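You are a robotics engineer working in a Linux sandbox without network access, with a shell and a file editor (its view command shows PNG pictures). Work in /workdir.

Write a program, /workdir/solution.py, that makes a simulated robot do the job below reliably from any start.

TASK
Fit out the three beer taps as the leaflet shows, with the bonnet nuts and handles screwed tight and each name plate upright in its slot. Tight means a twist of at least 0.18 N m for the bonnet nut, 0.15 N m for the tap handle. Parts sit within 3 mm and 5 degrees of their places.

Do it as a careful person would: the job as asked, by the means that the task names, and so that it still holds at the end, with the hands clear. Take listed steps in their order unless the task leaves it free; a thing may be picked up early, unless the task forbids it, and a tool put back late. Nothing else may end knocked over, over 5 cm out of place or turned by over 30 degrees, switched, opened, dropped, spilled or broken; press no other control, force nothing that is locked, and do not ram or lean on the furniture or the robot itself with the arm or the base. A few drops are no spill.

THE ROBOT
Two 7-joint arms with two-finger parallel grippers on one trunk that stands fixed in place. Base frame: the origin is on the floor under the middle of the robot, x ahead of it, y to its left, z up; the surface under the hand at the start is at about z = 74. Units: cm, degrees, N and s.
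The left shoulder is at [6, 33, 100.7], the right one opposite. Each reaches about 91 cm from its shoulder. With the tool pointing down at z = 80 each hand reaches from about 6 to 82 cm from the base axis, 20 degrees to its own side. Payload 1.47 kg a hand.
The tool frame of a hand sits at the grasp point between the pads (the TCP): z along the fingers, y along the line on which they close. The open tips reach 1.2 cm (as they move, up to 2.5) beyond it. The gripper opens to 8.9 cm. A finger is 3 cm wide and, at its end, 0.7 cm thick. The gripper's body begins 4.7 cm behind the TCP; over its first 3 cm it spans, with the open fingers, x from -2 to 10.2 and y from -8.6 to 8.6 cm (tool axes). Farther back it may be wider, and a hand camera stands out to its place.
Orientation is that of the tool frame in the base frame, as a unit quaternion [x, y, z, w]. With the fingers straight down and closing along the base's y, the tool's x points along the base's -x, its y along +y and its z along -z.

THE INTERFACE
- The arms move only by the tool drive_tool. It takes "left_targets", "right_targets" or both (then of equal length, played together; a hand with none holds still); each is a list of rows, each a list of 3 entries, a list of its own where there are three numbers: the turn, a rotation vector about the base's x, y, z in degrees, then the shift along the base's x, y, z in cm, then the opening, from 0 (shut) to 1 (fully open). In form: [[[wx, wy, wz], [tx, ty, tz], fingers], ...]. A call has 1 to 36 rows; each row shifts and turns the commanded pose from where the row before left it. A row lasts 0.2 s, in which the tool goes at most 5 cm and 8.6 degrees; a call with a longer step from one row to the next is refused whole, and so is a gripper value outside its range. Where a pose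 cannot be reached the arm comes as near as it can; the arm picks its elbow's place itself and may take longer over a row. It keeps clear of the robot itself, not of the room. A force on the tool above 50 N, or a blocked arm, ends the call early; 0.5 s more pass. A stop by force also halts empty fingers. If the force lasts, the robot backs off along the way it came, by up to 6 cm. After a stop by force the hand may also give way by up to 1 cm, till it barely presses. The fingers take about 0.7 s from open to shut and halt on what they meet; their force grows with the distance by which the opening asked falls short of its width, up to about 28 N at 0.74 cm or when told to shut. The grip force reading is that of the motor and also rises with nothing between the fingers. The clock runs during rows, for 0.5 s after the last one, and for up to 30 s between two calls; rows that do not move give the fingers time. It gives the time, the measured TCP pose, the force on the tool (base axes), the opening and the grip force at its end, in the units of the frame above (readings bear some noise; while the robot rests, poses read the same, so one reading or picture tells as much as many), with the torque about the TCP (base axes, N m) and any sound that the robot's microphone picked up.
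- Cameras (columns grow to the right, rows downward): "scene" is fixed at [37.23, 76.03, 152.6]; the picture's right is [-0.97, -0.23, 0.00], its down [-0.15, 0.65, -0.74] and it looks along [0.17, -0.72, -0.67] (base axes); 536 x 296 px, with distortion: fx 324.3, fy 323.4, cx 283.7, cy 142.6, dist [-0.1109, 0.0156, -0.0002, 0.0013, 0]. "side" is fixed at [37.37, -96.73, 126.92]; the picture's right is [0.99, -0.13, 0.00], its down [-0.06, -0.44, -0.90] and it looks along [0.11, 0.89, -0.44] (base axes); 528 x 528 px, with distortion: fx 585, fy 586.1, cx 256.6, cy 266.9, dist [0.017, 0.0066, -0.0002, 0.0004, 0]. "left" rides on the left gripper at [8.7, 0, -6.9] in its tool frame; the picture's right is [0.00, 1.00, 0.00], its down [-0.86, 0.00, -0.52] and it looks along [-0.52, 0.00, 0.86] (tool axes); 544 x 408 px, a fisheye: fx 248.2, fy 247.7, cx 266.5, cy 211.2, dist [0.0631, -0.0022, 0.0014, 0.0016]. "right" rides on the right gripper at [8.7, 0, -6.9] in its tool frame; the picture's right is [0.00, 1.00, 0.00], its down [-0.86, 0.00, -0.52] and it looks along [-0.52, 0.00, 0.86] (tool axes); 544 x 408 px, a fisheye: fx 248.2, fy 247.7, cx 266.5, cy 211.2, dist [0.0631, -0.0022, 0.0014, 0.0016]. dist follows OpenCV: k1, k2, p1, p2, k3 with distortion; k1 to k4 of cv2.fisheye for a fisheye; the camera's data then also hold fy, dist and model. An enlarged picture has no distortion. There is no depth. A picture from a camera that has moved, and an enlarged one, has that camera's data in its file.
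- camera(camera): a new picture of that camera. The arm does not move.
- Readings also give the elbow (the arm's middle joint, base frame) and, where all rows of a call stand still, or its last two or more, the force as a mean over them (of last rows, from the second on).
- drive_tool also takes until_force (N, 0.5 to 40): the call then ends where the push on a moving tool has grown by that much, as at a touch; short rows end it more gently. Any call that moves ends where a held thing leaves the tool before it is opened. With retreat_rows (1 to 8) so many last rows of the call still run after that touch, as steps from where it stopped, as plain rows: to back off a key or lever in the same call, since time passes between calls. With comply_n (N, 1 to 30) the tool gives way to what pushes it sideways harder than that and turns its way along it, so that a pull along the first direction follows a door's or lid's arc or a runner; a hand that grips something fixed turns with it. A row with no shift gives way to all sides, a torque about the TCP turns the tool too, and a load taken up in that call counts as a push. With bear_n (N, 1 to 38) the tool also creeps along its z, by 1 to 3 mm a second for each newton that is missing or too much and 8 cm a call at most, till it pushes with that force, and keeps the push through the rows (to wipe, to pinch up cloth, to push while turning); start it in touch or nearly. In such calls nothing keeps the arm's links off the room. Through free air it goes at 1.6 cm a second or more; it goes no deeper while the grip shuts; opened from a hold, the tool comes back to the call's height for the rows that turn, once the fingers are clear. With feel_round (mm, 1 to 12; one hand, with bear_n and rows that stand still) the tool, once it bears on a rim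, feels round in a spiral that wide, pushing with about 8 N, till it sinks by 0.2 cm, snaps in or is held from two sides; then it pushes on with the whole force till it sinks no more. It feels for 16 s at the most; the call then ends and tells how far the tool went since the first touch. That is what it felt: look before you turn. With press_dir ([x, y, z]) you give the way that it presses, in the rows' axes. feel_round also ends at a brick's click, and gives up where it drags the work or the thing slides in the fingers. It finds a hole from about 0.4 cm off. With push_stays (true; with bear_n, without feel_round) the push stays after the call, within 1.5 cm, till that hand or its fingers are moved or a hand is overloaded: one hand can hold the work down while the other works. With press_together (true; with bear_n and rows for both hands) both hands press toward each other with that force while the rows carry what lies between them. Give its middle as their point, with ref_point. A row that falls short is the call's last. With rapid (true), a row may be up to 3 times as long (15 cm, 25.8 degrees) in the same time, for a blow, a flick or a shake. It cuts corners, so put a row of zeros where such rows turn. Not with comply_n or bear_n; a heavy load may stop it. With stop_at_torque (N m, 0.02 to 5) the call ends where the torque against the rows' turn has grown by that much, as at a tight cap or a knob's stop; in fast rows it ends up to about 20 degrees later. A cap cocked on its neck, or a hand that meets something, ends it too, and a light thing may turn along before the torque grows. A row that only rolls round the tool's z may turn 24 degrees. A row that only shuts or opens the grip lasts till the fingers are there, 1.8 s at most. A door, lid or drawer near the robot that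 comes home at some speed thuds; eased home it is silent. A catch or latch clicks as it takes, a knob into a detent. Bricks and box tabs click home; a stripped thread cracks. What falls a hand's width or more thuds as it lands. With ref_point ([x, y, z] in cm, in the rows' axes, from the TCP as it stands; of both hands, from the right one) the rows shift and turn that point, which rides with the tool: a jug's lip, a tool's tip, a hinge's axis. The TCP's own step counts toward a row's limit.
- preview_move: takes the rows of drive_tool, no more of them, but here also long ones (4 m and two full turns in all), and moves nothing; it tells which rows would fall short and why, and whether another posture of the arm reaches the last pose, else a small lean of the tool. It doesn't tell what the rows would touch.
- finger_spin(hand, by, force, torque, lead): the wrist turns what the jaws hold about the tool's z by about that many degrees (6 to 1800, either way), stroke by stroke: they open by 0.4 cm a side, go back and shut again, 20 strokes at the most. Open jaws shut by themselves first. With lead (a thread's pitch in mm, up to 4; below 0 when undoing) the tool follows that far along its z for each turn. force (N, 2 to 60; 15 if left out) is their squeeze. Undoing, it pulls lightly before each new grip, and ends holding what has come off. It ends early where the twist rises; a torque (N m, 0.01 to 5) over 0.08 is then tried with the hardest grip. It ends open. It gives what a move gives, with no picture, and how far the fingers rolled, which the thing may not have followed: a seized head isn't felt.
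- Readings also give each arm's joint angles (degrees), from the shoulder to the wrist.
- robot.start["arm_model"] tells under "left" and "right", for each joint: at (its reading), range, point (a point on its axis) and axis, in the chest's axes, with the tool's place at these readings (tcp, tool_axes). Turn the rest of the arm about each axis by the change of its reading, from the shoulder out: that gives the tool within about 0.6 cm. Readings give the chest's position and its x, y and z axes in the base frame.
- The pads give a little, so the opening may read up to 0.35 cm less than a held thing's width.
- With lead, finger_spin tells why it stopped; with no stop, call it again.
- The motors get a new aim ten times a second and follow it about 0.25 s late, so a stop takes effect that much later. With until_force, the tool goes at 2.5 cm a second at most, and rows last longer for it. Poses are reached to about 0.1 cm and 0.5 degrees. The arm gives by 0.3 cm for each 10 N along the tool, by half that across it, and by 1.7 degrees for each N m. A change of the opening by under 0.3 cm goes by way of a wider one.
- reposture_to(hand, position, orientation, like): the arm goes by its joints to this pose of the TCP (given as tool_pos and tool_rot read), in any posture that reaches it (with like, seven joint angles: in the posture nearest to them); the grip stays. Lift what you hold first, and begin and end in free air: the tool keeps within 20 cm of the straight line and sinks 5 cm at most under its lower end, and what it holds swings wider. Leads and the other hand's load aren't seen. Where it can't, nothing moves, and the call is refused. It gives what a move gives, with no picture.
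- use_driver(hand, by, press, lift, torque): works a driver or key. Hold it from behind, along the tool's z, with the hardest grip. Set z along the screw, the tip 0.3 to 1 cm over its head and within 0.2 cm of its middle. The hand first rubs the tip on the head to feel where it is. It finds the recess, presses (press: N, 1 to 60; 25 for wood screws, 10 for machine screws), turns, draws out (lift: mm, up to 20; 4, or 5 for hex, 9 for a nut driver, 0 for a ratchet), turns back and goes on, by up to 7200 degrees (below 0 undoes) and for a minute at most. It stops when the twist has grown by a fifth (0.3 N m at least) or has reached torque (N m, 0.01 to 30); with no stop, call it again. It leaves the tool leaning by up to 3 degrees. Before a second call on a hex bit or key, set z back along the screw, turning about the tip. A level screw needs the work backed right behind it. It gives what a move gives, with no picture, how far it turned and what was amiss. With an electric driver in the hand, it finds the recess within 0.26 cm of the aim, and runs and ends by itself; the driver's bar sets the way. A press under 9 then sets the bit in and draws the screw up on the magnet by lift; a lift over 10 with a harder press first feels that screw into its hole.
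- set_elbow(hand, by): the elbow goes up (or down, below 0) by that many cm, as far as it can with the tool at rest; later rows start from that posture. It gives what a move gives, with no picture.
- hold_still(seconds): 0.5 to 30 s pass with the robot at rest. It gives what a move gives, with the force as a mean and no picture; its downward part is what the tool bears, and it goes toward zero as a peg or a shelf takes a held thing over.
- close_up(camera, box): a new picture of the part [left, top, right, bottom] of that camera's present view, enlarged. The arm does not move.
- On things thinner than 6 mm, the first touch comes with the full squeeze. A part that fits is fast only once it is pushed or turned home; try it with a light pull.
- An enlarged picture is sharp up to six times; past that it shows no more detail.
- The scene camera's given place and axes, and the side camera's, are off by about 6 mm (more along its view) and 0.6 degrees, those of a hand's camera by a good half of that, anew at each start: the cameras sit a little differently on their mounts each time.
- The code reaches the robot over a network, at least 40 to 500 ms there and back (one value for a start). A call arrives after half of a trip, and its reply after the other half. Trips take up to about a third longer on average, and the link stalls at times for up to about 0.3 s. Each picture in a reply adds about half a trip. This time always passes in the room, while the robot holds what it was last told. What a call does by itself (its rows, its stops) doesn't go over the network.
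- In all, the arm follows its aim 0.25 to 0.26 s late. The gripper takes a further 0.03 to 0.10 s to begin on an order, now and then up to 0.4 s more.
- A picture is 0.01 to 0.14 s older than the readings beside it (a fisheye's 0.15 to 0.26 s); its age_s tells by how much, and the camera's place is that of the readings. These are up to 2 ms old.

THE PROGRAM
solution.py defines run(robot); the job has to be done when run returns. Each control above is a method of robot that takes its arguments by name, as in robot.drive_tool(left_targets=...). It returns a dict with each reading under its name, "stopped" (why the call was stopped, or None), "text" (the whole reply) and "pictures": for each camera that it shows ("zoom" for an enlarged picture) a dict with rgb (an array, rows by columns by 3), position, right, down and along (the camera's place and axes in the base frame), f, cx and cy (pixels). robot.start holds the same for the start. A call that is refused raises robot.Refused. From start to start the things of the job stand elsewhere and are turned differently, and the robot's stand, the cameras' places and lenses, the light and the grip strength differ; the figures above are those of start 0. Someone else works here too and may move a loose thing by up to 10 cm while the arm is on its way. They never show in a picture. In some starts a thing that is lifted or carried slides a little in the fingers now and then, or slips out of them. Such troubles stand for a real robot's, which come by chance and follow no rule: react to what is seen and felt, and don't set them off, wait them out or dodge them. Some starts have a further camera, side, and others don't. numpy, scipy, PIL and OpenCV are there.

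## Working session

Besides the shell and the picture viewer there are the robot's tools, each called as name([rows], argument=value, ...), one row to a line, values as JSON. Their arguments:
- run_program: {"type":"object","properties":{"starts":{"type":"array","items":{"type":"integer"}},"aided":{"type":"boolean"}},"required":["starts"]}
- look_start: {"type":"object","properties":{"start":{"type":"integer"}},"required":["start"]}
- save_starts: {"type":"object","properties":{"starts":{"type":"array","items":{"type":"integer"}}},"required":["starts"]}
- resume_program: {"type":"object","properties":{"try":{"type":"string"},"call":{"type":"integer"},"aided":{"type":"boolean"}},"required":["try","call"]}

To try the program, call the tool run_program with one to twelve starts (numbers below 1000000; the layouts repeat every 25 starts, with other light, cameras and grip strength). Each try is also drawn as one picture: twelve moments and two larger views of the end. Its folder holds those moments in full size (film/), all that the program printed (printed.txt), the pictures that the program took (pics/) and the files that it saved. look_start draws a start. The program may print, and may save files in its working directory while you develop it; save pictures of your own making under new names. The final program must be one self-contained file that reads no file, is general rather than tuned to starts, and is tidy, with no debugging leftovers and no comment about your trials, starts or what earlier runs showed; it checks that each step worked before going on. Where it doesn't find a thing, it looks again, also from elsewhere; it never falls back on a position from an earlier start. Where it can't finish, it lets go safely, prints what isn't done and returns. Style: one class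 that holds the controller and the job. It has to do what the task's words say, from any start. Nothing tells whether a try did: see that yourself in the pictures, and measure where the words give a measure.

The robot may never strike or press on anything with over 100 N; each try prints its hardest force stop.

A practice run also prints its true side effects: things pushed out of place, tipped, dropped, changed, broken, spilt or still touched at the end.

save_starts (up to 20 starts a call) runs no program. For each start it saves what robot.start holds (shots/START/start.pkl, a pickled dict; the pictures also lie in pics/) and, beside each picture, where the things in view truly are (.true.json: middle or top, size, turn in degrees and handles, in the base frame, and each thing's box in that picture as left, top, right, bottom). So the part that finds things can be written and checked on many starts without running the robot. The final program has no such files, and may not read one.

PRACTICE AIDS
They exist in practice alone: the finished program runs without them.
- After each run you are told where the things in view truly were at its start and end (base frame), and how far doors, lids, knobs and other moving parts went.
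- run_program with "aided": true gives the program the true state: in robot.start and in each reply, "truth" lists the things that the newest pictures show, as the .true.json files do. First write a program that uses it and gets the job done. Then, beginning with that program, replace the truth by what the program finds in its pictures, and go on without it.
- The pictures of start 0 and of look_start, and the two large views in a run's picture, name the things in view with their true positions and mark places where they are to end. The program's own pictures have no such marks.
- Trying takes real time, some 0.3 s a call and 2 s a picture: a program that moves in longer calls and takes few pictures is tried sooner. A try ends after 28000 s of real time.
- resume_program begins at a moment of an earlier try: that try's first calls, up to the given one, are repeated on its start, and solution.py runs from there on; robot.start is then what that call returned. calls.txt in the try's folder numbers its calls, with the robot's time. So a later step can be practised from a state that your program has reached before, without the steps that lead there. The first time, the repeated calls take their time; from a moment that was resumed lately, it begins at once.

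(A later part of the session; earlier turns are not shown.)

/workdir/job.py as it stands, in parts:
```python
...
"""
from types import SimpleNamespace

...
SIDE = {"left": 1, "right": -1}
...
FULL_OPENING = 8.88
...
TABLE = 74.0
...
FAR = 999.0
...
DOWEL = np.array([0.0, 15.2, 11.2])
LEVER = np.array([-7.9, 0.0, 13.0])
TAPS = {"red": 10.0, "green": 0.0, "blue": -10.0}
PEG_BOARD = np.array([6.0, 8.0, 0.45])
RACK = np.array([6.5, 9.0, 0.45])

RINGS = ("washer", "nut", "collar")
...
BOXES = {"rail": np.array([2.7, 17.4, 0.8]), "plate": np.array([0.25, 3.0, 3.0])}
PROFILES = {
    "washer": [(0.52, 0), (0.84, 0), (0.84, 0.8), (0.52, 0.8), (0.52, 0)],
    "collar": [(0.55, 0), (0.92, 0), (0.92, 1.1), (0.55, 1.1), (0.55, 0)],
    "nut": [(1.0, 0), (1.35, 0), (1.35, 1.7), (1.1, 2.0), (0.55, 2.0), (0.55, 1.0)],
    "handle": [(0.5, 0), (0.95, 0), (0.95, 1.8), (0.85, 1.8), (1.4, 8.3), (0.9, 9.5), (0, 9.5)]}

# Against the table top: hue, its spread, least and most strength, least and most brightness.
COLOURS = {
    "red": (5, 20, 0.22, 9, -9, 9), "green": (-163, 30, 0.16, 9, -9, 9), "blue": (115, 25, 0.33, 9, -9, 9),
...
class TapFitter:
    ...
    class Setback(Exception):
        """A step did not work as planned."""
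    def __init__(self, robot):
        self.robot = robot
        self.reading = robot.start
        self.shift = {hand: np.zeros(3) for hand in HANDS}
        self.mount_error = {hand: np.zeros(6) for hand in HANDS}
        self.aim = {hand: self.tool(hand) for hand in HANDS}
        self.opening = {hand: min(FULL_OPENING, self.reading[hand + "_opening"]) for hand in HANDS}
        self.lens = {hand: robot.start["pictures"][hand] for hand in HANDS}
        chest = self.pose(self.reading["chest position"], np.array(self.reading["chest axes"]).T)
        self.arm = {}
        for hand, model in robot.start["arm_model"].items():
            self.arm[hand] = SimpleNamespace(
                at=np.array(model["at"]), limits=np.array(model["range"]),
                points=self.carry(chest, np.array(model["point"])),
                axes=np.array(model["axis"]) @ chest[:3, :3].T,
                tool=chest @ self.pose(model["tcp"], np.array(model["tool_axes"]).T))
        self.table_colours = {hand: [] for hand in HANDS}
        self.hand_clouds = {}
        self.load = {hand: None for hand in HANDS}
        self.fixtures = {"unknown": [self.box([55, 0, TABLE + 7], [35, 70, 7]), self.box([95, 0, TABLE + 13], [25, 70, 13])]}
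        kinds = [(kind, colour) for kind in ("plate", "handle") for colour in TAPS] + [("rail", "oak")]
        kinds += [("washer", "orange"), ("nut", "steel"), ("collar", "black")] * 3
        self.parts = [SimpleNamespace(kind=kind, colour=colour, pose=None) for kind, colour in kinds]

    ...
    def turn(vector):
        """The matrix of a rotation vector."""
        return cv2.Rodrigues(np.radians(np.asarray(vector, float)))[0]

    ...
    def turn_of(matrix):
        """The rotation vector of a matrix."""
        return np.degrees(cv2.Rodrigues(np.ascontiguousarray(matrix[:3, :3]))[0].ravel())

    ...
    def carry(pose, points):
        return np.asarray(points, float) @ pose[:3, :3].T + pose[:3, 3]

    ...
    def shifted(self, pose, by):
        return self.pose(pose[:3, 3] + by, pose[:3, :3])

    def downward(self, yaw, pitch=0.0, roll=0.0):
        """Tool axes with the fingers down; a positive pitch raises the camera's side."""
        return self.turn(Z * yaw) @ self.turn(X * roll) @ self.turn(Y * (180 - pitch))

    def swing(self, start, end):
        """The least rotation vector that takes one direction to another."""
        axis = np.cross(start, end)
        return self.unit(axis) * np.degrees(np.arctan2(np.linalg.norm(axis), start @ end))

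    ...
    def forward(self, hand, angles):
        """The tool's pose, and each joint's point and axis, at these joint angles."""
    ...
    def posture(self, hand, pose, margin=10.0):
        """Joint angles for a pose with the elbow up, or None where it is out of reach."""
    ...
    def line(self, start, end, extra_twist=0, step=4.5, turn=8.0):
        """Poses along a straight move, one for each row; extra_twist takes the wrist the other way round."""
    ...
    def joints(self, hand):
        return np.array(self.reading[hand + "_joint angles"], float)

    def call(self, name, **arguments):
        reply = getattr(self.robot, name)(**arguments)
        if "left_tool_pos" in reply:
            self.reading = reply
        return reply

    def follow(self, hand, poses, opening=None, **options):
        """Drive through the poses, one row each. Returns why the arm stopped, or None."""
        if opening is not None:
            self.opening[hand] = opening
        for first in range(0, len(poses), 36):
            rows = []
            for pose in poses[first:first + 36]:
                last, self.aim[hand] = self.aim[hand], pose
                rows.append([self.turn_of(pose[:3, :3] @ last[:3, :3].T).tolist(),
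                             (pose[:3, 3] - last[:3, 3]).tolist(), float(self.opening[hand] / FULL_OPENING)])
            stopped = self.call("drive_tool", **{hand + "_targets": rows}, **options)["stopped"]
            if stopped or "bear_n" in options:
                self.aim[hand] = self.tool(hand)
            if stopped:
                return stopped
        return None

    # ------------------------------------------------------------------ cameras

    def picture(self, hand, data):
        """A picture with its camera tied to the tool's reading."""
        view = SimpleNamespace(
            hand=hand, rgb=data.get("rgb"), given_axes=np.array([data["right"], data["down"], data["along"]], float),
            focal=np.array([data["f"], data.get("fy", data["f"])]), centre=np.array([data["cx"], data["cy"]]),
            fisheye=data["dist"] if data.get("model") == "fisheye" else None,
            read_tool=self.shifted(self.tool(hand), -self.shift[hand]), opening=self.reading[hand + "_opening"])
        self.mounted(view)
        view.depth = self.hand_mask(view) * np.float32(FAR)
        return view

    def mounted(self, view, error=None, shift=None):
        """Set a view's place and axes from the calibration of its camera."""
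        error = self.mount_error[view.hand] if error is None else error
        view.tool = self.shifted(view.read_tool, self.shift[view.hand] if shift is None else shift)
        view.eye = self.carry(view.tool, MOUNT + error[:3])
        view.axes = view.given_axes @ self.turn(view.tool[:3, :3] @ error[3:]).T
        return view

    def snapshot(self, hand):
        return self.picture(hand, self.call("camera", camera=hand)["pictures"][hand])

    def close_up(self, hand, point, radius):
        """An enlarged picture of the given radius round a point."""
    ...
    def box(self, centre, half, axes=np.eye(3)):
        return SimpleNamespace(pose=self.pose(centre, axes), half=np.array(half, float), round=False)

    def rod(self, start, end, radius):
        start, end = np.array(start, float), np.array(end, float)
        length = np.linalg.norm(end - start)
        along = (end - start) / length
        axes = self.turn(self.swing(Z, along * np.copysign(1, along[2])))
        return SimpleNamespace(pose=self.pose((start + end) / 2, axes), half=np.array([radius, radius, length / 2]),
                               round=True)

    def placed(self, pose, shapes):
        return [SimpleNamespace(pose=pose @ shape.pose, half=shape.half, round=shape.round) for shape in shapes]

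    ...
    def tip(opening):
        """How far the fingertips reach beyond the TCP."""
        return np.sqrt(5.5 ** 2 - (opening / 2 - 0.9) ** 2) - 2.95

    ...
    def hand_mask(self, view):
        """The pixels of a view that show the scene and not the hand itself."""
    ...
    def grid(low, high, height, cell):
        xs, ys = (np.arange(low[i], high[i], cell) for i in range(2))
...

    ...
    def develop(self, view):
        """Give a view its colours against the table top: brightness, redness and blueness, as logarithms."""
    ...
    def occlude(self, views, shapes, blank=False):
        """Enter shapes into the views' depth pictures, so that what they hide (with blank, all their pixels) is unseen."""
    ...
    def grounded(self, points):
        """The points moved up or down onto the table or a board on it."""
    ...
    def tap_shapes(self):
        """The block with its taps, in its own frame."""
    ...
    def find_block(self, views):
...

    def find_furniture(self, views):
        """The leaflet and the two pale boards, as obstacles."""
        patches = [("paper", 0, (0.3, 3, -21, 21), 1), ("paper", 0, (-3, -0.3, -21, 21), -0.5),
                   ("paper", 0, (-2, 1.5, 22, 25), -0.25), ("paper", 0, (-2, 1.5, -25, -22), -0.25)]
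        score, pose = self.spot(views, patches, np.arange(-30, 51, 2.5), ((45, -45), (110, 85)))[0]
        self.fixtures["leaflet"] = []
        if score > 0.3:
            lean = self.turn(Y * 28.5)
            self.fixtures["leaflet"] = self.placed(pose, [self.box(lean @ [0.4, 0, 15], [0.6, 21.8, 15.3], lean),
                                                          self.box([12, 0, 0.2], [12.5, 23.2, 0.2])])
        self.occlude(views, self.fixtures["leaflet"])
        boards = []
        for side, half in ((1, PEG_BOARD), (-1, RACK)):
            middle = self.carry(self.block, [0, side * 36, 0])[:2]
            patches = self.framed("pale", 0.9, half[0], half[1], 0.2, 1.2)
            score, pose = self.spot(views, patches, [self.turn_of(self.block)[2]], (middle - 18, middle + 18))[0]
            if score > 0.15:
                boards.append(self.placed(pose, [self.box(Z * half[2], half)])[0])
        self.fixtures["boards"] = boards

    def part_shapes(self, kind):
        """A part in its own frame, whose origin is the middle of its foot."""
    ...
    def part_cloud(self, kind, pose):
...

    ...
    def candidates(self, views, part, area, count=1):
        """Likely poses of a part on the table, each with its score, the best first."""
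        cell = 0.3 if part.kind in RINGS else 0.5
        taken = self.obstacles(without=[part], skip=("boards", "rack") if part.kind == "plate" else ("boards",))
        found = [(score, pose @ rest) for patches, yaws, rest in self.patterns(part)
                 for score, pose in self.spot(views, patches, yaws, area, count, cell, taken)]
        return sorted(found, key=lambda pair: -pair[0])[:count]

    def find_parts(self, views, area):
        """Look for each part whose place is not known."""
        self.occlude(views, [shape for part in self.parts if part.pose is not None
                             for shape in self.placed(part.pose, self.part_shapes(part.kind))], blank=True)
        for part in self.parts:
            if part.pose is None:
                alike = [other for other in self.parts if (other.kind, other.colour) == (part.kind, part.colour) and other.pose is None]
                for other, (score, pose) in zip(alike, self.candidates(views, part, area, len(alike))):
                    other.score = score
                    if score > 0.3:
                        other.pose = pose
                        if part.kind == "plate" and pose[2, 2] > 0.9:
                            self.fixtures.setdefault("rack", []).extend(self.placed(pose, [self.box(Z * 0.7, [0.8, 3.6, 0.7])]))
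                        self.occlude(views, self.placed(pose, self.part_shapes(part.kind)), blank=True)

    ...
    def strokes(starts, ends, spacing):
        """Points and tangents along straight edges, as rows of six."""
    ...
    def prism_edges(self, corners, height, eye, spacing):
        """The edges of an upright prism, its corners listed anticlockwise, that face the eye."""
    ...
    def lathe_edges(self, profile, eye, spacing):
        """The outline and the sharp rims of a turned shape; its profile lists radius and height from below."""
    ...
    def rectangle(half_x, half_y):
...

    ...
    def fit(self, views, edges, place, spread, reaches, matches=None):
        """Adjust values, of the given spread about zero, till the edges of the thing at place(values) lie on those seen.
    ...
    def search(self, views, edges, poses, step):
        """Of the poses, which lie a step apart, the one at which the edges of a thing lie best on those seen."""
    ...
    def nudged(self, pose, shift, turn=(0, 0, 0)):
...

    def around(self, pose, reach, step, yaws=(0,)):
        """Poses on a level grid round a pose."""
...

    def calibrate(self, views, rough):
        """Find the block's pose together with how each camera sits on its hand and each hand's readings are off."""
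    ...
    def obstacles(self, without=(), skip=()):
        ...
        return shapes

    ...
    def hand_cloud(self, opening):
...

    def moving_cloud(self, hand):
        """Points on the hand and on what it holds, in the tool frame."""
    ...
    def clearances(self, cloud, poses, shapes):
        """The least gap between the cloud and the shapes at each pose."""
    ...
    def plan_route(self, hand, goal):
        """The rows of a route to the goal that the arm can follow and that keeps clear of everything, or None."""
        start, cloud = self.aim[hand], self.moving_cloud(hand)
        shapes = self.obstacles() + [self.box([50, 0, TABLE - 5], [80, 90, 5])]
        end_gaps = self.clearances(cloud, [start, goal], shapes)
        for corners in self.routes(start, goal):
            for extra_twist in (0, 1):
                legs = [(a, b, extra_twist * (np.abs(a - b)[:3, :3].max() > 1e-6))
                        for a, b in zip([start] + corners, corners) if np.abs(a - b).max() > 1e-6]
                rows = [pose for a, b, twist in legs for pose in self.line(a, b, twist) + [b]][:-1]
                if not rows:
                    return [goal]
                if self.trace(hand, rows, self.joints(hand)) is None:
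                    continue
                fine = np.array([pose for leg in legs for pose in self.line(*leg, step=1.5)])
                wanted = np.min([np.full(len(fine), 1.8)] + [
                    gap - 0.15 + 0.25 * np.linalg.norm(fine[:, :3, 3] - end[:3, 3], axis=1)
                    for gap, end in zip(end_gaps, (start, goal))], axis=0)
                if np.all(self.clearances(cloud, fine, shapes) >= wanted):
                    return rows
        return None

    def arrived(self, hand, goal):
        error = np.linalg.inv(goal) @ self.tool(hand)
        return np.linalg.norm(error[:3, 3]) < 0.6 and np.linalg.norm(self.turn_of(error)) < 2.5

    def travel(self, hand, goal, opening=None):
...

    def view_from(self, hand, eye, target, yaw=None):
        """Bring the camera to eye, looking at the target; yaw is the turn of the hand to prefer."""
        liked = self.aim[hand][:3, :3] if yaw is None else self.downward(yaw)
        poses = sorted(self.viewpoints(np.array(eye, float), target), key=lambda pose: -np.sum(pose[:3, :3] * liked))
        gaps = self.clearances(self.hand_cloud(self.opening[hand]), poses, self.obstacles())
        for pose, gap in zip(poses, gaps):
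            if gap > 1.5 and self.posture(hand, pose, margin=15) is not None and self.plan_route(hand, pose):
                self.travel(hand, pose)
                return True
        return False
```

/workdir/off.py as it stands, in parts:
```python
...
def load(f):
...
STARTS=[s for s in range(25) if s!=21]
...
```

View /workdir/pics/m.png

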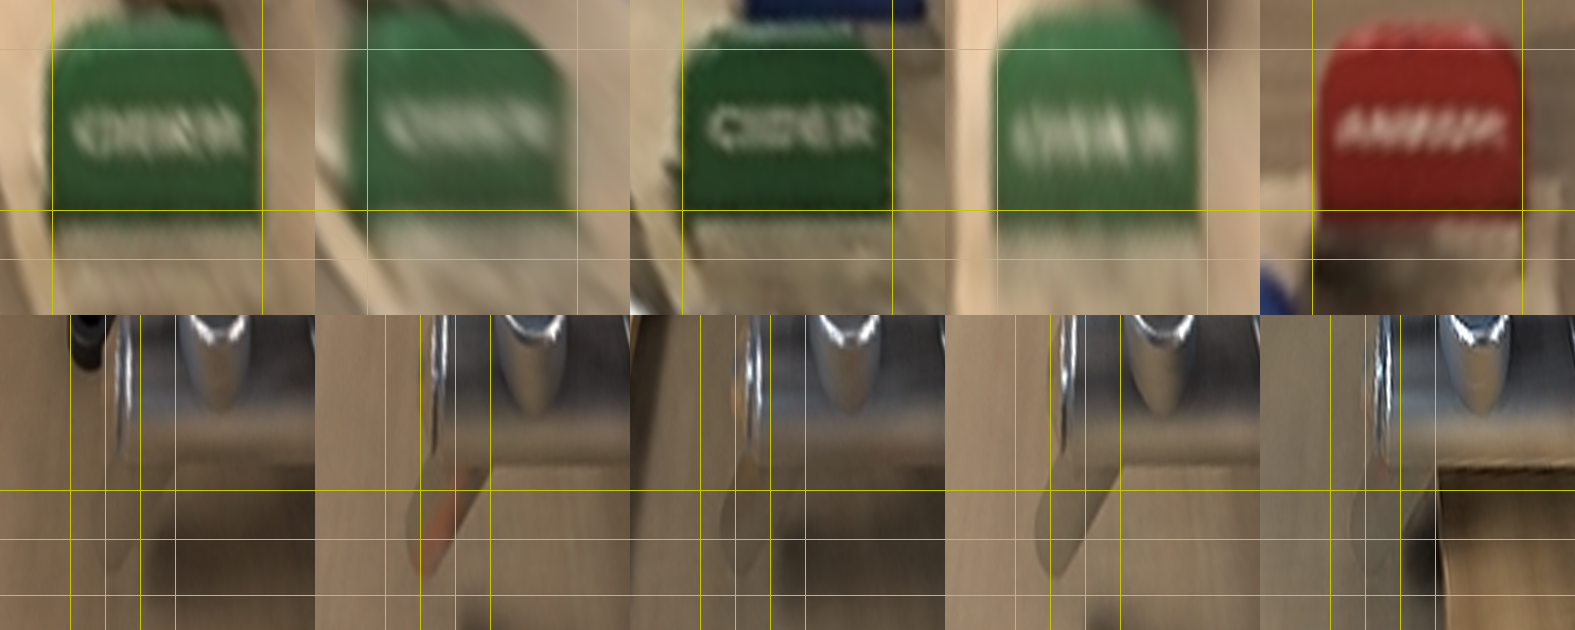

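```bash
cd /workdir && python3 - <<'E'
s=open('job.py').read()
# --- moving
a=s.index("    def follow(self, hand, poses"); b=s.index("    # ------------------------------------------------------------------ cameras")
s=s[:a]+'''    def follow(self, hand, poses, opening=None, **options):
        """Drive from where the tool stands through the poses, one row each. Returns why the arm stopped, or None."""
        if opening is not None:
            self.opening[hand] = opening
        fingers = float(self.opening[hand] / FULL_OPENING)
        rows = [[self.turn_of(pose[:3, :3] @ last[:3, :3].T).tolist(), (pose[:3, 3] - last[:3, 3]).tolist(), fingers]
                for last, pose in zip([self.tool(hand), *poses], poses)]
        for first in range(0, len(rows), 36):
            stopped = self.call("drive_tool", **{hand + "_targets": rows[first:first + 36]}, **options)["stopped"]
            if stopped:
                return stopped
        return None

    def grip(self, hand, opening):
        self.follow(hand, [self.tool(hand)], opening)

    def creep(self, hand, goal, force=6, step=0.5):
        """A slow straight move that ends at a touch. Returns whether it met something."""
        return bool(self.follow(hand, self.line(self.tool(hand), goal, step=step, turn=3), until_force=force))

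    def settle(self, hand, goal, tolerance=0.07):
        """Take out what is left of the way to a pose."""
        for _ in range(3):
            error = np.linalg.inv(goal) @ self.tool(hand)
            if np.linalg.norm(error[:3, 3]) < tolerance and np.linalg.norm(self.turn_of(error)) < 0.6:
                return
            if self.creep(hand, goal):
                return

    def roll(self, hand, degrees, step=23.0, **options):
        """Turn the tool about its own z. Returns how far it went and whether it was stopped."""
        start, rows = self.tool(hand), max(1, int(np.ceil(abs(degrees) / step)))
        poses = [start @ self.pose(axes=self.turn(Z * degrees * (row + 1) / rows)) for row in range(rows)]
        stopped = self.follow(hand, poses, **options)
        went = self.turn_of(np.linalg.inv(start) @ self.tool(hand))[2]
        return (went - degrees / 2 + 180) % 360 - 180 + degrees / 2, bool(stopped)

'''+s[b:]
s=s.replace("        self.aim = {hand: self.tool(hand) for hand in HANDS}\n","")
s=s.replace("start, cloud = self.aim[hand], self.moving_cloud(hand)","start, cloud = self.tool(hand), self.moving_cloud(hand)")
s=s.replace("liked = self.aim[hand][:3, :3]","liked = self.tool(hand)[:3, :3]")
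a=s.index("    def arrived(self, hand, goal):"); b=s.index("    def view_from(")
s=s[:a]+'''    def travel(self, hand, goal, rows=None):
        rows = rows or self.plan_route(hand, goal)
        if rows is None:
            raise self.Setback("no free way for the %s arm" % hand)
        stopped = self.follow(hand, rows + [goal] * 2)
        error = np.linalg.inv(goal) @ self.tool(hand)
        if stopped or np.linalg.norm(error[:3, 3]) > 1.5 or np.linalg.norm(self.turn_of(error)) > 5:
            raise self.Setback("the %s arm did not arrive" % hand)

    def park(self, hand):
        """Take an arm to its own side, out of the other's way, and let its shoulder unwind."""
        place = np.array([34.0, SIDE[hand] * 52, 106.0])
        if np.linalg.norm(self.tool(hand)[:3, 3] - place) > 3:
            poses = [self.pose(place, self.downward(yaw)) for yaw in range(0, 360, 30)]
            poses = [pose for pose in poses if self.posture(hand, pose, margin=40) is not None]
            self.travel_to_any(hand, sorted(poses, key=lambda pose: -np.sum(pose[:3, :3] * self.tool(hand)[:3, :3])))
        self.unwind(hand)

    def travel_to_any(self, hand, poses):
        """Go to the first of the poses to which there is a free way, and return it."""
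        for pose in poses:
            rows = self.plan_route(hand, pose)
            if rows:
                self.travel(hand, pose, rows)
                return pose
        raise self.Setback("no free way for the %s arm" % hand)

    def unwind(self, hand):
        """Long moves let the upper arm drift round its own axis: turn it back, high above the table."""
        if abs(self.joints(hand)[2]) < 55 or self.load[hand] is not None:
            return
        high = self.shifted(self.tool(hand), Z * max(0, 101 - self.tool(hand)[2, 3]))
        high[0, 3] = min(high[0, 3], 52)
        like = self.posture(hand, high, margin=3)
        if like is not None and self.plan_route(hand, high):
            self.travel(hand, high)
            self.call("reposture_to", hand=hand, position=(high[:3, 3] - self.shift[hand]).tolist(),
                      orientation=Rotation.from_matrix(high[:3, :3]).as_quat().tolist(), like=like.tolist())

'''+s[b:]
a=s.index("        for pose, gap in zip(poses, gaps):\n            if gap > 1.5")
s=s[:a]+'''        try:
            self.travel_to_any(hand, (pose for pose, gap in zip(poses, gaps)
                                      if gap > 1.5 and self.posture(hand, pose, margin=15) is not None))
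        except self.Setback:
            return False
        return True

    # ------------------------------------------------------------------ looking

    def wide_view(self, hand):
        return self.develop(self.snapshot(hand))

    def survey(self):
        """Look over the whole table, measure the block and the cameras, and find every part."""
        views = [self.develop(self.picture(hand, self.lens[hand])) for hand in HANDS]
        self.park("right")
        for hand in HANDS:
            self.make_way(hand)
            for eye, target, yaw in STATIONS:
                mirror = [1, SIDE[hand], 1]
                if self.view_from(hand, np.multiply(eye, mirror), np.multiply(target, mirror), yaw * SIDE[hand]):
                    views.append(self.wide_view(hand))
        self.block = self.find_block(views)
        if self.block is None:
            raise self.Setback("the tap block is not to be seen")
        self.note_fixtures(views)
        close = []
        for hand in HANDS[::-1]:
            self.make_way(hand)
            close += self.views_of_block(hand)
        self.block, share = self.calibrate(close, self.block)
        if share < 0.4:
            raise self.Setback("the tap block could not be measured")
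        for view in views + close:
            self.mounted(view)
            view.depth = self.hand_mask(view) * np.float32(FAR)
        self.note_fixtures(views + close)
        del self.fixtures["unknown"]
        self.find_parts(views + close, self.table_area())

    def note_fixtures(self, views):
        self.fixtures = {"taps": self.placed(self.block, self.tap_shapes())}
        self.occlude(views, self.fixtures["taps"])
        self.find_furniture(views)
        self.fixtures["unknown"] = self.placed(self.block, [self.box([-5, 0, 5.5], [30, 60, 5.5])])

    def table_area(self):
        return self.block[:2, 3] + [-34, -57], self.block[:2, 3] + [28, 57]

    def views_of_block(self, hand):
        """Enlarged pictures of the block from above, from the side and from the front."""
        views = []
        for eye, target, yaw in BLOCK_STATIONS:
            eye, target = self.carry(self.block, np.multiply([eye, target], [1, SIDE[hand], 1]))
            if any(self.view_from(hand, eye + [-back, SIDE[hand] * aside, back / 2], target, yaw * SIDE[hand])
                   for back, aside in ((0, 0), (0, 8), (5, 0), (5, 16), (10, 16))):
                self.call("hold_still", seconds=0.5)
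                views.append(self.develop(self.close_up(hand, target, 15)))
        return views

    def make_way(self, hand):
        """Park the other arm."""
        self.park(HANDS[1 - HANDS.index(hand)])

    def part_edges(self, kind, eye):
        if kind in PROFILES:
            return self.lathe_edges(PROFILES[kind], eye, 0.15)
        if kind == "plate":
            arc = np.radians(np.linspace(0, 90, 5))
            corner = [3, 6] + PLATE_CORNER * (np.c_[np.cos(arc), np.sin(arc)] - 1)
            frame = self.pose(X * -0.25, np.array([Y, Z, X]).T)
            rows = self.prism_edges(np.vstack([[3, 0], corner, corner[::-1] * [-1, 1], [-3, 0]]), 0.5,
                                    self.carry(np.linalg.inv(frame), eye), 0.2)
            return np.c_[self.carry(frame, rows[:, :3]), rows[:, 3:] @ frame[:3, :3].T]
        rows = [self.prism_edges(self.rectangle(2.7, 17.4), 1.6, eye, 0.5)]
        for y in TAPS.values():
            corners = np.c_[self.rectangle(0.325, 3.075) + [0, y], [1.6] * 4]
            rows += [self.strokes(corners[::2], corners[1::2], 0.5), self.strokes(corners[1::2], corners[2::-2], 0.1)]
        for centre in (DOWEL * [1, side, 0] for side in (1, -1)):
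            rows.append(self.lathe_edges([(1, 1.6), (0.45, 1.6), (0.45, 0)], eye - centre, 0.15) + np.r_[centre, 0, 0, 0])
        return np.vstack(rows)

    @staticmethod
    def height(kind):
        return 2 * BOXES[kind][2] if kind in BOXES else PROFILES[kind][:, 1].max()

    def middle(self, part, pose=None):
        return self.carry(part.pose if pose is None else pose, Z * self.height(part.kind) / 2)

    def measure(self, hand, part):
        """Correct the pose of a resting part from an enlarged picture. Returns whether it was there."""
        view = self.close_up(hand, self.middle(part), KINDS[part.kind].view)
        self.occlude([view], self.obstacles(without=[part], skip=("leaflet", "boards")))
        upright, centre = part.pose[2, 2] > 0.9, self.middle(part)
        sunk = 1.4 if part.kind == "plate" and upright else -1

        def edges(eye):
            rows = self.part_edges(part.kind, eye)
            return rows[rows[:, 2] > sunk]

        turns = upright == (part.kind in BOXES) or not upright
        grounds = self.grounded(centre + self.grid((-2, -2), (3, 3), 0, 2))[..., 2] - self.grounded(part.pose[:3, 3])[2]
        spread = [0.5, 0.5, 0.03, 0.1, 0.1, 3 * turns + 0.01]
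        if part.kind == "handle" and not upright:
            spread = [0.5, 0.5, 0.3, 2, 2, 3]
        results = []
        for rise in np.unique(grounds.round(2)) if part.kind in PROFILES else [0]:
            poses = self.around(self.shifted(part.pose, Z * rise), 1.3, 0.15 if turns else 0.08, np.arange(-6, 6.1, 1.5) if turns else [0])
            near = self.search([view], edges, poses, 0.15 if turns else 0.08)
            results.append(self.fit([view], edges, lambda values: self.nudged(near, values[:3], values[3:]), spread, (0.2, 0.12, 0.08)))
        pose, share = max(results, key=lambda result: result[1])
        self.seen_at(view, part, pose, edges, share)
        if share > 0.4:
            part.pose = pose
        return share > 0.4

    def measure_held(self, hand):
        """Correct where the held part sits in the fingers, from an enlarged picture."""
        part, tool = self.load[hand], self.tool(hand)
        view = self.close_up(hand, self.carry(tool @ part.in_hand, KINDS[part.kind].watch), KINDS[part.kind].view)
        view.depth[:] = FAR
        pivot = self.pose(Z * 1.0)

        def edges(eye):
            return self.part_edges(part.kind, eye)

        def slid(x, z, tilt, y=0.0, twist=(0, 0)):
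            return view.tool @ pivot @ self.pose([x, y, z], self.turn([twist[0], tilt, twist[1]])) @ np.linalg.inv(pivot) @ part.in_hand

        steps = np.arange(-0.8, 0.81, 0.1)
        results = []
        for tilts in ([0], [-4, 4], [-8, 8], [-13, 13], [-19, 19]):
            near = self.search([view], edges, [slid(x, z, tilt) for tilt in tilts for x in steps for z in steps], 0.1)
            results.append(self.fit([view], edges, lambda values: view.tool @ self.pose(values[:3], self.turn(values[3:]))
                                    @ np.linalg.inv(view.tool) @ near, [0.3, 0.1, 0.2, 0.5, 3, 0.5], (0.2, 0.12, 0.08)))
            if results[-1][1] > 0.65:
                break
        pose, share = max(results, key=lambda result: result[1])
        self.seen_at(view, part, pose, edges, share)
        if share > 0.4:
            part.in_hand = np.linalg.inv(view.tool) @ pose
        return share > 0.4

    def seen_at(self, view, part, pose, edges, share):
        pass

    def look_for(self, part, near=None):
        """Find a part that is not where it was: first round that place, then all over the table."""
        part.pose = None
        for wide in ([False] if near is not None else []) + [True, True]:
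            views = []
            if wide:
                area = self.table_area()
                offset = self.random.uniform(-4, 4, 3) * [1, 1, 0]
                stations = [(hand, self.carry(self.block, np.multiply([eye, target], [1, SIDE[hand], 1]) + offset))
                            for hand in HANDS for eye, target in SEARCH_STATIONS]
            else:
                area = np.maximum(near[:2] - 24, self.table_area()[0]), np.minimum(near[:2] + 24, self.table_area()[1])
                hand = HANDS[int(near[1] < 0)]
                ground = np.array([*near[:2], TABLE])
                stations = [(hand, (ground + offset, ground + np.multiply(offset, [0.3, 0.3, 0])))
                            for offset in ([-12, 9, 32], [-12, -9, 32], [4, -9, 36], [4, 9, 36])]
            for hand, (eye, target) in stations:
                self.make_way(hand)
                if self.view_from(hand, eye, target):
                    views.append(self.wide_view(hand))
            if views:
                self.occlude(views, self.fixtures["taps"] + self.fixtures["leaflet"])
                self.find_parts(views, area)
            if part.pose is not None:
                return
        raise self.Setback("a %s is not to be found" % part.kind)

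    # ------------------------------------------------------------------ choosing a grasp

    def grasp_pose(self, anchor, axes, width, floor):
        """The tool's pose with its pads round the anchor, as deep as they may go without passing the floor."""
        pad = (self.grid((-1.5, -3.8), (1.51, 0.01), 0, 0.1).reshape(-1, 3)[:, [0, 2, 1]] + Z * self.tip(width)) @ axes.T
        height = max(floor - pad[:, 2].min(), anchor[2] - (self.tip(width) - 2.2) * axes[2, 2])
        chord = pad[np.abs(pad[:, 2] + height - anchor[2]) < 0.25].mean(0)
        return self.pose([*(anchor - chord)[:2], height], axes)

    def grasps(self, part):
        """Ways to take a part as it rests, as pairs of a cost and a tool pose."""
        kind, pose, upright = KINDS[part.kind], part.pose, part.pose[2, 2] > 0.9
        floor = pose[2, 3] + kind.floor if upright else self.grounded(self.carry(pose, Z * kind.hold))[2] + 0.12
        if upright and part.kind in PROFILES:
            yaws = np.arange(0, 360, 15)
        else:
            across = {"rail": pose[:3, 0], "plate": pose[:3, 1]}.get(part.kind, np.cross(Z, pose[:3, 2]))
            yaws = np.degrees(np.arctan2(across[1], across[0])) + np.array([90, -90])
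        found = []
        for offset in (0, 3, -3, 6, -6) if part.kind == "rail" else (0,):
            anchor = self.carry(pose, [0, offset, kind.hold])
            for pitch in (0, 15, -15, 30, -30, 45, -45, 55, 65):
                cost = abs(pitch) / 12 + (pitch < 0) + abs(offset) / 2
                found += [(cost, self.grasp_pose(anchor, self.downward(yaw, pitch), kind.width, floor)) for yaw in yaws]
        return found

    def backed(self, pose, by):
        return self.shifted(pose, -by * pose[:3, 2])

    def gaps(self, cloud, poses, moves, shapes):
        """For each pose, the least gap of the cloud to the shapes over the moves, a function of the pose each."""
        reach = np.linalg.norm(cloud, axis=1).max() + 14
        shapes = [shape for shape in shapes
                  if np.linalg.norm(shape.pose[:3, 3] - poses[0][:3, 3]) < reach + np.linalg.norm(shape.half)]
        gaps = np.array([np.min(cloud @ pose[2, :3]) + pose[2, 3] - TABLE for pose in poses])
        gaps = np.where(gaps > 0.02, 3.0, -1.0)
        for move in moves:
            still_free = np.flatnonzero(gaps > 0)
            for batch in np.array_split(still_free, len(still_free) // 60 + 1) if len(still_free) else []:
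                gaps[batch] = np.minimum(gaps[batch], self.clearances(cloud, [move(poses[i]) for i in batch], shapes))
        return gaps

    def free_grasps(self, part, shapes):
        """The grasps that keep clear of the shapes, with a higher cost where they only just do."""
        costs, poses = zip(*self.grasps(part))
        width = KINDS[part.kind].width
        approach = [lambda pose, by=by: self.backed(pose, by) for by in (0, 1.5, 3.5, HOVER)]
        gaps = self.gaps(self.hand_cloud(width + SLACK), poses, approach, shapes)
        gaps = np.minimum(gaps, self.gaps(self.hand_cloud(width), poses, approach[:1], shapes))
        own = self.gaps(self.hand_cloud(width + SLACK), poses, approach[:1], self.placed(part.pose, self.part_shapes(part.kind)))
        return [(cost + 4 * max(0, 1 - gap / 1.2) ** 2, pose) for cost, pose, gap, clear in zip(costs, poses, gaps, own)
                if gap > 0.06 and clear > 0.1]

    def lift_path(self, part, grasp, shapes):
        """The shift by which a grasped part comes free, straight up if that can be, or None."""
        cloud = np.vstack([self.hand_cloud(KINDS[part.kind].width), self.part_cloud(part.kind, np.linalg.inv(grasp) @ part.pose)])
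        for shift in [Z * 4.0] + ([] if part.kind == "plate" else [-5.0 * grasp[:3, 2], -8.0 * grasp[:3, 2]]):
            gaps = self.clearances(cloud, [self.shifted(grasp, shift * share) for share in (0, 0.25, 0.5, 0.75, 1)], shapes)
            if gaps[1:].min() >= min(gaps[0], 0.1) - 0.02 and gaps[-1] > 0.3:
                return shift
        return None

    def placings(self, hand, part, in_hand, target):
        """Tool poses at which the held part sits on the target and the hand has room, the best first."""
        poses = [target.pose @ self.pose(axes=self.turn(Z * yaw)) @ np.linalg.inv(in_hand) for yaw in target.yaws]
        width, shapes = KINDS[part.kind].width, self.obstacles(without=[part])
        rises = [lambda pose, by=by: self.shifted(pose, Z * by * target.rise) for by in (0, 0.5, 1)]
        gaps = np.minimum(self.gaps(self.hand_cloud(width), poses, rises, shapes),
                          self.gaps(self.hand_cloud(width + SLACK), poses, rises, shapes))
        now = self.tool(hand)[:3, :3]
        for i in np.argsort([6 * max(0, 0.8 - gap) - np.sum(pose[:3, :3] * now) for pose, gap in zip(poses, gaps)]):
            if gaps[i] > 0.06 and all(self.posture(hand, rise(poses[i])) is not None for rise in rises[::2]):
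                yield poses[i]

    def transfers(self, part, target, shapes=None):
        """Hands and grasps with which a part can be taken to the target, the best first."""
        shapes = self.obstacles(without=[part]) if shapes is None else shapes
        options, verdicts = [], {}
        for cost, grasp in self.free_grasps(part, shapes):
            for hand in HANDS:
                if not any(hand == other and np.sum(grasp[:3, :3] * axes) > 2.85 for other, axes in part.failed):
                    away = max(0, -SIDE[hand] * (grasp[1, 3] + target.pose[1, 3])) / 40
                    options.append((cost + away - 0.2 * np.sum(grasp[:3, :3] * self.tool(hand)[:3, :3]), hand, grasp))
        for _, hand, grasp in sorted(options, key=lambda option: option[0]):
            in_hand = np.linalg.inv(grasp) @ part.pose
            key = hand, tuple(in_hand[:3, 2 * (part.kind in PROFILES):].round(1).ravel())
            if verdicts.get(key) is False or any(self.posture(hand, self.backed(grasp, by)) is None for by in (0, HOVER)):
                continue
            if key not in verdicts:
                verdicts[key] = next(self.placings(hand, part, in_hand, target), None) is not None
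            if verdicts[key] and self.lift_path(part, grasp, [shape for shape in shapes if shape.half[2] > 0.75]) is not None:
                yield hand, grasp

    def seat(self, kind, tap):
        """Where a part is put on: its pose, the turns that it may have, and from how high it is lowered."""
        pose = self.block @ self.pose(KINDS[kind].seat + Y * TAPS.get(tap, 0))
        yaws = {"rail": (0, 180), "plate": (0,)}.get(kind, range(0, 360, 15))
        entry = {"rail": DOWEL[2], "plate": 11.6}.get(kind, LEVER[2])
        return SimpleNamespace(pose=pose, yaws=yaws, rise=entry + 1.0 - KINDS[kind].seat[2], tap=tap)

    # ------------------------------------------------------------------ taking and putting

    def holds(self, hand):
        part = self.load[hand]
        return part is not None and abs(self.reading[hand + "_opening"] - KINDS[part.kind].width + 0.05) < 0.4

    def fetch(self, part, target):
        """Take a part in a way that lets it be put on the target. Returns the hand, or None where there is no such way."""
        for _ in range(4):
            if part.pose is None:
                self.look_for(part)
            hand, grasp = self.hover_over(part, target)
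            if hand is None:
                return None
            known = part.pose
            if not self.measure(hand, part):
                self.look_for(part, near=self.middle(part))
                continue
            grasp = self.level_change(part, known) @ grasp
            shapes = self.obstacles(without=[part])
            if self.gaps(self.hand_cloud(self.opening[hand]), [grasp], [lambda pose: pose], shapes)[0] > 0.03:
                self.take(hand, part, grasp)
                return hand
        raise self.Setback("the %s could not be reached" % part.kind)

    def level_change(self, part, known):
        """The shift and the turn about the vertical that took a part from its known pose to the present one."""
        old, new = (self.carry(pose, Z * KINDS[part.kind].hold) for pose in (known, part.pose))
        yaw = self.turn_of(part.pose @ np.linalg.inv(known))[2]
        return self.pose(new, self.turn(Z * yaw)) @ self.pose(-old)

    def hover_over(self, part, target):
        for tried, (hand, grasp) in enumerate(self.transfers(part, target)):
            if tried > 12:
                break
            self.make_way(hand)
            self.unwind(hand)
            self.opening[hand] = KINDS[part.kind].width + SLACK
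            rows = self.plan_route(hand, self.backed(grasp, HOVER))
            if rows:
                self.travel(hand, self.backed(grasp, HOVER), rows)
                return hand, grasp
        return None, None

    def take(self, hand, part, grasp):
        """From above a part: go down, shut the fingers on it and lift it."""
        part.failed.append((hand, grasp[:3, :3]))
        lift = self.lift_path(part, grasp, [shape for shape in self.obstacles(without=[part]) if shape.half[2] > 0.75])
        self.creep(hand, self.backed(grasp, HOVER - 2.5))
        met = self.creep(hand, self.backed(grasp, 0.5))
        if not met:
            self.settle(hand, grasp, 0.1)
        if met or np.linalg.norm(self.tool(hand)[:3, 3] - grasp[:3, 3]) > 0.35:
            self.creep(hand, self.backed(grasp, HOVER), force=15)
            raise self.Setback("the fingers met something beside the %s" % part.kind)
        self.load[hand], part.in_hand = part, np.linalg.inv(self.tool(hand)) @ part.pose
        part.in_hand[1, 3] -= self.carry(part.in_hand, Z * KINDS[part.kind].hold)[1]
        self.grip(hand, 0)
        if not self.holds(hand):
            self.let_go(hand)
            raise self.Setback("the %s was not between the fingers" % part.kind)
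        if self.creep(hand, self.shifted(self.tool(hand), Z * 4.0 if lift is None else lift), force=12, step=1.0) or not self.holds(hand):
            raise self.Setback("the %s did not come up" % part.kind)
        part.failed.pop()

    def let_go(self, hand):
        """Open the fingers and back away."""
        part, self.load[hand] = self.load[hand], None
        self.grip(hand, KINDS[part.kind].width + SLACK)
        self.back_away(hand)

    def back_away(self, hand):
        tool = self.tool(hand)
        ways = [self.line(tool, goal, step=1.5) for goal in (self.backed(tool, 5), self.shifted(tool, Z * 5))]
        way = max(ways, key=lambda poses: self.clearances(self.moving_cloud(hand), poses, self.obstacles()).min())
        self.follow(hand, way)

    def bring(self, hand, target):
        """Carry the held part over the target and line it up. Returns the tool's pose with the part seated."""
        part = self.load[hand]
        poses = (self.shifted(pose, Z * target.rise) for pose in self.placings(hand, part, part.in_hand, target))
        above = self.travel_to_any(hand, poses) @ part.in_hand
        self.measure_held(hand)
        pose = self.tool(hand) @ part.in_hand
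        if part.kind in PROFILES:
            above[:3, :3] = self.turn(self.swing(pose[:3, 2], above[:3, 2])) @ pose[:3, :3]
        above = above @ np.linalg.inv(part.in_hand)
        self.settle(hand, above)
        if not self.holds(hand):
            raise self.Setback("the %s slipped out" % part.kind)
        return self.shifted(above, -Z * target.rise)

    def put_on(self, hand, target):
        """Lower the held part onto its seat, feeling for the way in, and let go once it is home."""
        part, kind = self.load[hand], KINDS[self.load[hand].kind]
        seated = self.bring(hand, target)
        for _ in range(3):
            self.follow(hand, [self.tool(hand)] * 30, bear_n=kind.push, feel_round=3, press_dir=[0, 0, -1])
            left = self.tool(hand)[2, 3] - seated[2, 3]
            self.note("put", part.kind, (self.tool(hand)[:3, 3] - seated[:3, 3]), self.reading[hand + "_force"], self.reading["stopped"])
            if not self.holds(hand) or left < 0.3 or left > target.rise - 1.25:
                break
        if not self.holds(hand) or left > 0.3:
            raise self.Setback("the %s did not go home" % part.kind)
        part.pose, part.fitted = target.pose, True
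        self.let_go(hand)

    def note(self, *words):
        pass

    # ------------------------------------------------------------------ screwing

    def wrist_room(self, hand, angles=None):
        """How far the tool can roll back and forth about its z."""
        angles = self.joints(hand) if angles is None else angles
        tool, _, axes = self.forward(hand, angles)
        return np.sort((self.arm[hand].limits[6] * 0.92 - angles[6]) * np.sign(axes[6] @ tool[:3, 2]))

    def screw(self, part, last_hand):
        """Turn a nut or handle down its thread, stroke by stroke, and tighten it."""
        kind, thread = KINDS[part.kind], THREADS[part.kind]
        top = part.pose[:3, 3] + Z * thread.grip
        hands = [hand for hand in sorted(HANDS, key=lambda hand: hand != last_hand)
                 if self.posture(hand, self.pose(top + [1, -SIDE[hand], 4], self.downward(180))) is not None]
        if not hands:
            raise self.Setback("no hand reaches the %s from above" % part.kind)
        hand = hands[0]
        self.make_way(hand)
        self.opening[hand] = kind.width + 1.0
        poses = [self.pose(top + Z * 4, self.downward(yaw)) for yaw in range(0, 360, 20)]
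        poses = sorted(poses, key=lambda pose: -np.sum(pose[:3, :3] * self.tool(hand)[:3, :3]))
        self.travel_to_any(hand, (pose for pose in poses if self.posture(hand, pose, margin=15) is not None))
        turned, seated = 0.0, False
        while not seated and turned < 360 * (thread.turns + 1.5):
            self.take_hold(hand, part, top - Z * thread.pitch * min(turned / 360, thread.turns), kind.width - 0.4)
            self.follow(hand, [self.shifted(self.tool(hand), -0.15 * Z)])
            went, seated = self.roll(hand, self.wrist_room(hand)[1], stop_at_torque=0.1)
            turned += went
            self.note("stroke", round(turned), seated, self.tool(hand)[:3, 3] - top, self.reading[hand + "_force"], self.reading[hand + "_wrist_torque"], self.reading[hand + "_gripper_force"], self.joints(hand))
        self.take_hold(hand, part, top - Z * thread.pitch * min(turned / 360, thread.turns), 0, room=200)
        twist = 0.0
        while twist < thread.tight + 0.05 and self.wrist_room(hand)[1] > 10:
            went, _ = self.roll(hand, min(50, self.wrist_room(hand)[1]), step=2, stop_at_torque=thread.tight + 0.08 - twist)
            twist = self.twist(hand)
            turned += went
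            self.note("tighten", round(turned), twist, self.reading[hand + "_force"], self.reading["stopped"])
        self.grip(hand, kind.width + 1.0)
        part.pose = self.shifted(part.pose, -Z * thread.pitch * thread.turns)
        self.back_away(hand)
        if twist < thread.tight + 0.02:
            raise self.Setback("the %s did not come tight" % part.kind)

    def take_hold(self, hand, part, place, opening, room=360):
        """Open, roll the wrist back till it has room to turn, centre the hand on the place and shut it again."""
        self.grip(hand, KINDS[part.kind].width + 1.0)
        back, forth = self.wrist_room(hand)
        if max(back, forth - room) < -5:
            self.roll(hand, max(back, forth - room))
        axes = self.tool(hand)[:3, :3]
        self.settle(hand, self.pose(place, self.turn(self.swing(axes[:, 2], -Z)) @ axes), 0.15)
        self.grip(hand, opening)

    def twist(self, hand):
        """The torque with which the tool turns what it holds, as the mean of a few readings."""
        return np.mean([self.call("hold_still", seconds=0.5)[hand + "_wrist_torque"][2] for _ in range(3)])

    # ------------------------------------------------------------------ the job

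    def choose_part(self, kind, tap):
        if kind in RINGS:
            loose = [part for part in self.parts if part.kind == kind and not part.fitted]
            return max(loose, key=lambda part: -FAR if part.pose is None else part.pose[1, 3])
        return next(part for part in self.parts if part.kind == kind and part.colour in (tap, "oak"))

    def fit_part(self, kind, tap):
        part, target = self.choose_part(kind, tap), self.seat(kind, tap)
        hand = self.fetch(part, target)
        if hand is None:
            raise self.Setback("no way to take the %s" % kind)
        self.put_on(hand, target)
        if kind in THREADS:
            self.screw(part, hand)

    def steps(self):
        return [("rail", None)] + [("plate", tap) for tap in ("green", "blue", "red")] + [
            (kind, tap) for kind in ("washer", "nut", "collar", "handle") for tap in TAPS]
'''
s=s.replace("SimpleNamespace(kind=kind, colour=colour, pose=None)","SimpleNamespace(kind=kind, colour=colour, pose=None, fitted=False, failed=[])")
s=s.replace("        self.hand_clouds = {}\n","        self.hand_clouds = {}\n        self.random = np.random.default_rng(0)\n        self.block = None\n")
s=s.replace('''    "washer": [(0.52''','''    "washer": np.array([(0.52''').replace('''    "collar": [(0.55''','''    "collar": np.array([(0.55''').replace('''    "nut": [(1.0''','''    "nut": np.array([(1.0''').replace('''    "handle": [(0.5,''','''    "handle": np.array([(0.5,''')
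s=s.replace("(0.52, 0)],","(0.52, 0)]),").replace("(0.55, 0)],","(0.55, 0)]),").replace("(0.55, 1.0)],","(0.55, 1.0)]),")
s=s.replace("(0.95, 0), (0.95, 1.8), (0.85, 1.8), (1.4, 8.3), (0.9, 9.5), (0, 9.5)]}","(0.95, 0), (0.95, 1.8), (0.85, 1.8), (1.0, 2.5), (0.95, 3.0), (1.4, 7.8), (1.3, 8.8), (0.8, 9.5), (0, 9.5)])}")
s=s.replace('''
# Against the table top''','''PLATE_CORNER = 1.8

# For each kind of part: its width between the pads, the height on it at which they hold and the least that they may
# reach, the radius of a close look, the point to watch while it is held, where its foot is put, and the push for that.
Kind = namedtuple("Kind", "width hold floor view watch seat push")
KINDS = {
    "rail": Kind(5.4, 0.8, 0.15, 12.0, Z * 1.6, np.array([0, 0, 10.0]), 12),
    "plate": Kind(6.0, 3.8, 2.3, 5.0, Z * 2.5, np.array([0, 0, 10.0]), 8),
    "washer": Kind(1.7, 0.45, 0.12, 2.5, Z * 0.4, np.array([LEVER[0], 0, 8.8]), 8),
    "nut": Kind(2.7, 0.9, 0.3, 3.0, Z * 1.0, np.array([LEVER[0], 0, 8.65]), 8),
    "collar": Kind(1.87, 0.6, 0.2, 2.5, Z * 0.5, np.array([LEVER[0], 0, 9.95]), 8),
    "handle": Kind(2.8, 8.1, 5.0, 6.0, Z * 4.5, np.array([LEVER[0], 0, 11.7]), 4)}

# For each thread: the TCP's height over the foot while turning, the pitch, the turns to the seat, and the twist asked.
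Thread = namedtuple("Thread", "grip pitch turns tight")
THREADS = {"nut": Thread(2.9, 0.108, 6.0, 0.18), "handle": Thread(8.5, 0.15, 4.3, 0.15)}

HOVER = 7.0
SLACK = 1.4

# Camera stations of the left hand (the right one's are mirrored): eye, target and the turn of the hand to prefer.
STATIONS = [((38, 42, 113), (42, 42, 74), 120), ((72, 42, 115), (70, 42, 74), 180),
            ((74, 13, 115), (70, 13, 74), 150), ((38, 11, 113), (44, 11, 74), 70)]
# The same in the block's frame.
BLOCK_STATIONS = [((-24, 6, 26), (-5, 3, 7), 60), ((2, 4, 36), (-2, 5, 10), 180), ((-10, 24, 30), (-3, 8, 10), -90)]
SEARCH_STATIONS = [((-24, 42, 36), (-18, 40, 0)), ((-24, 12, 36), (-16, 12, 0)), ((-6, 6, 36), (-6, 6, 0)),
                   ((8, 12, 38), (8, 12, 0)), ((6, 40, 38), (4, 40, 0))]

# Against the table top''')
s=s.replace("from types import","from collections import namedtuple\nfrom types import")
s=s.replace("                    other.score = score\n","                    other.score = score\n")
s=s.replace('''                boards.append(self.placed(pose, [self.box(Z * half[2], half)])[0])
''','''                boards.append(self.placed(pose, [self.box(Z * half[2], half)])[0])
                if side > 0:
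                    self.fixtures["pegs"] = self.placed(pose, [self.rod(PEG * i * [1, 1, 0], PEG * [i, i, 1], 0.9) for i in (-1, 0, 1)])
''')
s=s.replace("RACK = np.array(","PEG = np.array([3.7, 5.3, 3.0])\nRACK = np.array(")
s=s.replace('skip=("boards", "rack") if part.kind == "plate" else ("boards",))','skip=("boards", "pegs", "rack" if part.kind == "plate" else ""))')
open('job.py','w').write(s)
E
cat > t11.py <<'E'
from off import *
import sys
C=pickle.load(open('cal.pkl','rb')); P=pickle.load(open('parts.pkl','rb'))
for s in [int(a) for a in sys.argv[1:]] or STARTS:
    j,V,D=load(s); j.block,j.mount_error,j.shift=C[s]; j.parts,j.fixtures=P[s]; t0=time.time()
    j.fixtures['pegs']=j.placed(j.shifted(j.fixtures['boards'][0].pose,-.45*Z),[j.rod(PEG*i*[1,1,0],PEG*[i,i,1],.9) for i in(-1,0,1)])
    for p in j.parts: p.fitted=False; p.failed=[]
    msg=[]
    for k,tap in j.steps():
        p=j.choose_part(k,tap); t=j.seat(k,tap); r=next(j.transfers(p,t),None); c=j.middle(p)-j.block[:3,3]
        if r is None:
            fx=[x for g in j.fixtures.values() for x in g]
            msg.append(f'NO({k} {tap} {c[:2].round(1)} free {len(j.free_grasps(p,j.obstacles(without=[p])))} fixt {len(j.free_grasps(p,fx))})')
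        else:
            pitch=round(np.degrees(np.arcsin(r[1][2,0])))
            if pitch: msg.append(f'{k[0]}{r[0][0]}{pitch}')
        p.pose=t.pose; p.fitted=True
    print(s,f'{time.time()-t0:.0f}s',*msg,flush=True)
E
python3 t11.py 0 1 2 3 4 5 6 7 8 9 10 11 > a.txt & python3 t11.py 12 13 14 15 16 17 18 19 20 22 23 24; wait; cat a.txt
```

```text
12 15s NO(rail None [-18.   5.] free 42 fixt 42) pr15 nr-15 NO(collar red [-12.4  48.9] free 162 fixt 165) NO(collar green [-7.3 44.4] free 148 fixt 160) NO(collar blue [-19.9  39. ] free 125 fixt 165)
13 9s pr15 NO(washer red [ 5.  39.3] free 0 fixt 14) wl-15 wl-30 NO(collar red [-26.5  43.8] free 135 fixt 168) NO(collar green [-13.6  35.1] free 74 fixt 162) NO(collar blue [-13.6  13.2] free 52 fixt 68)
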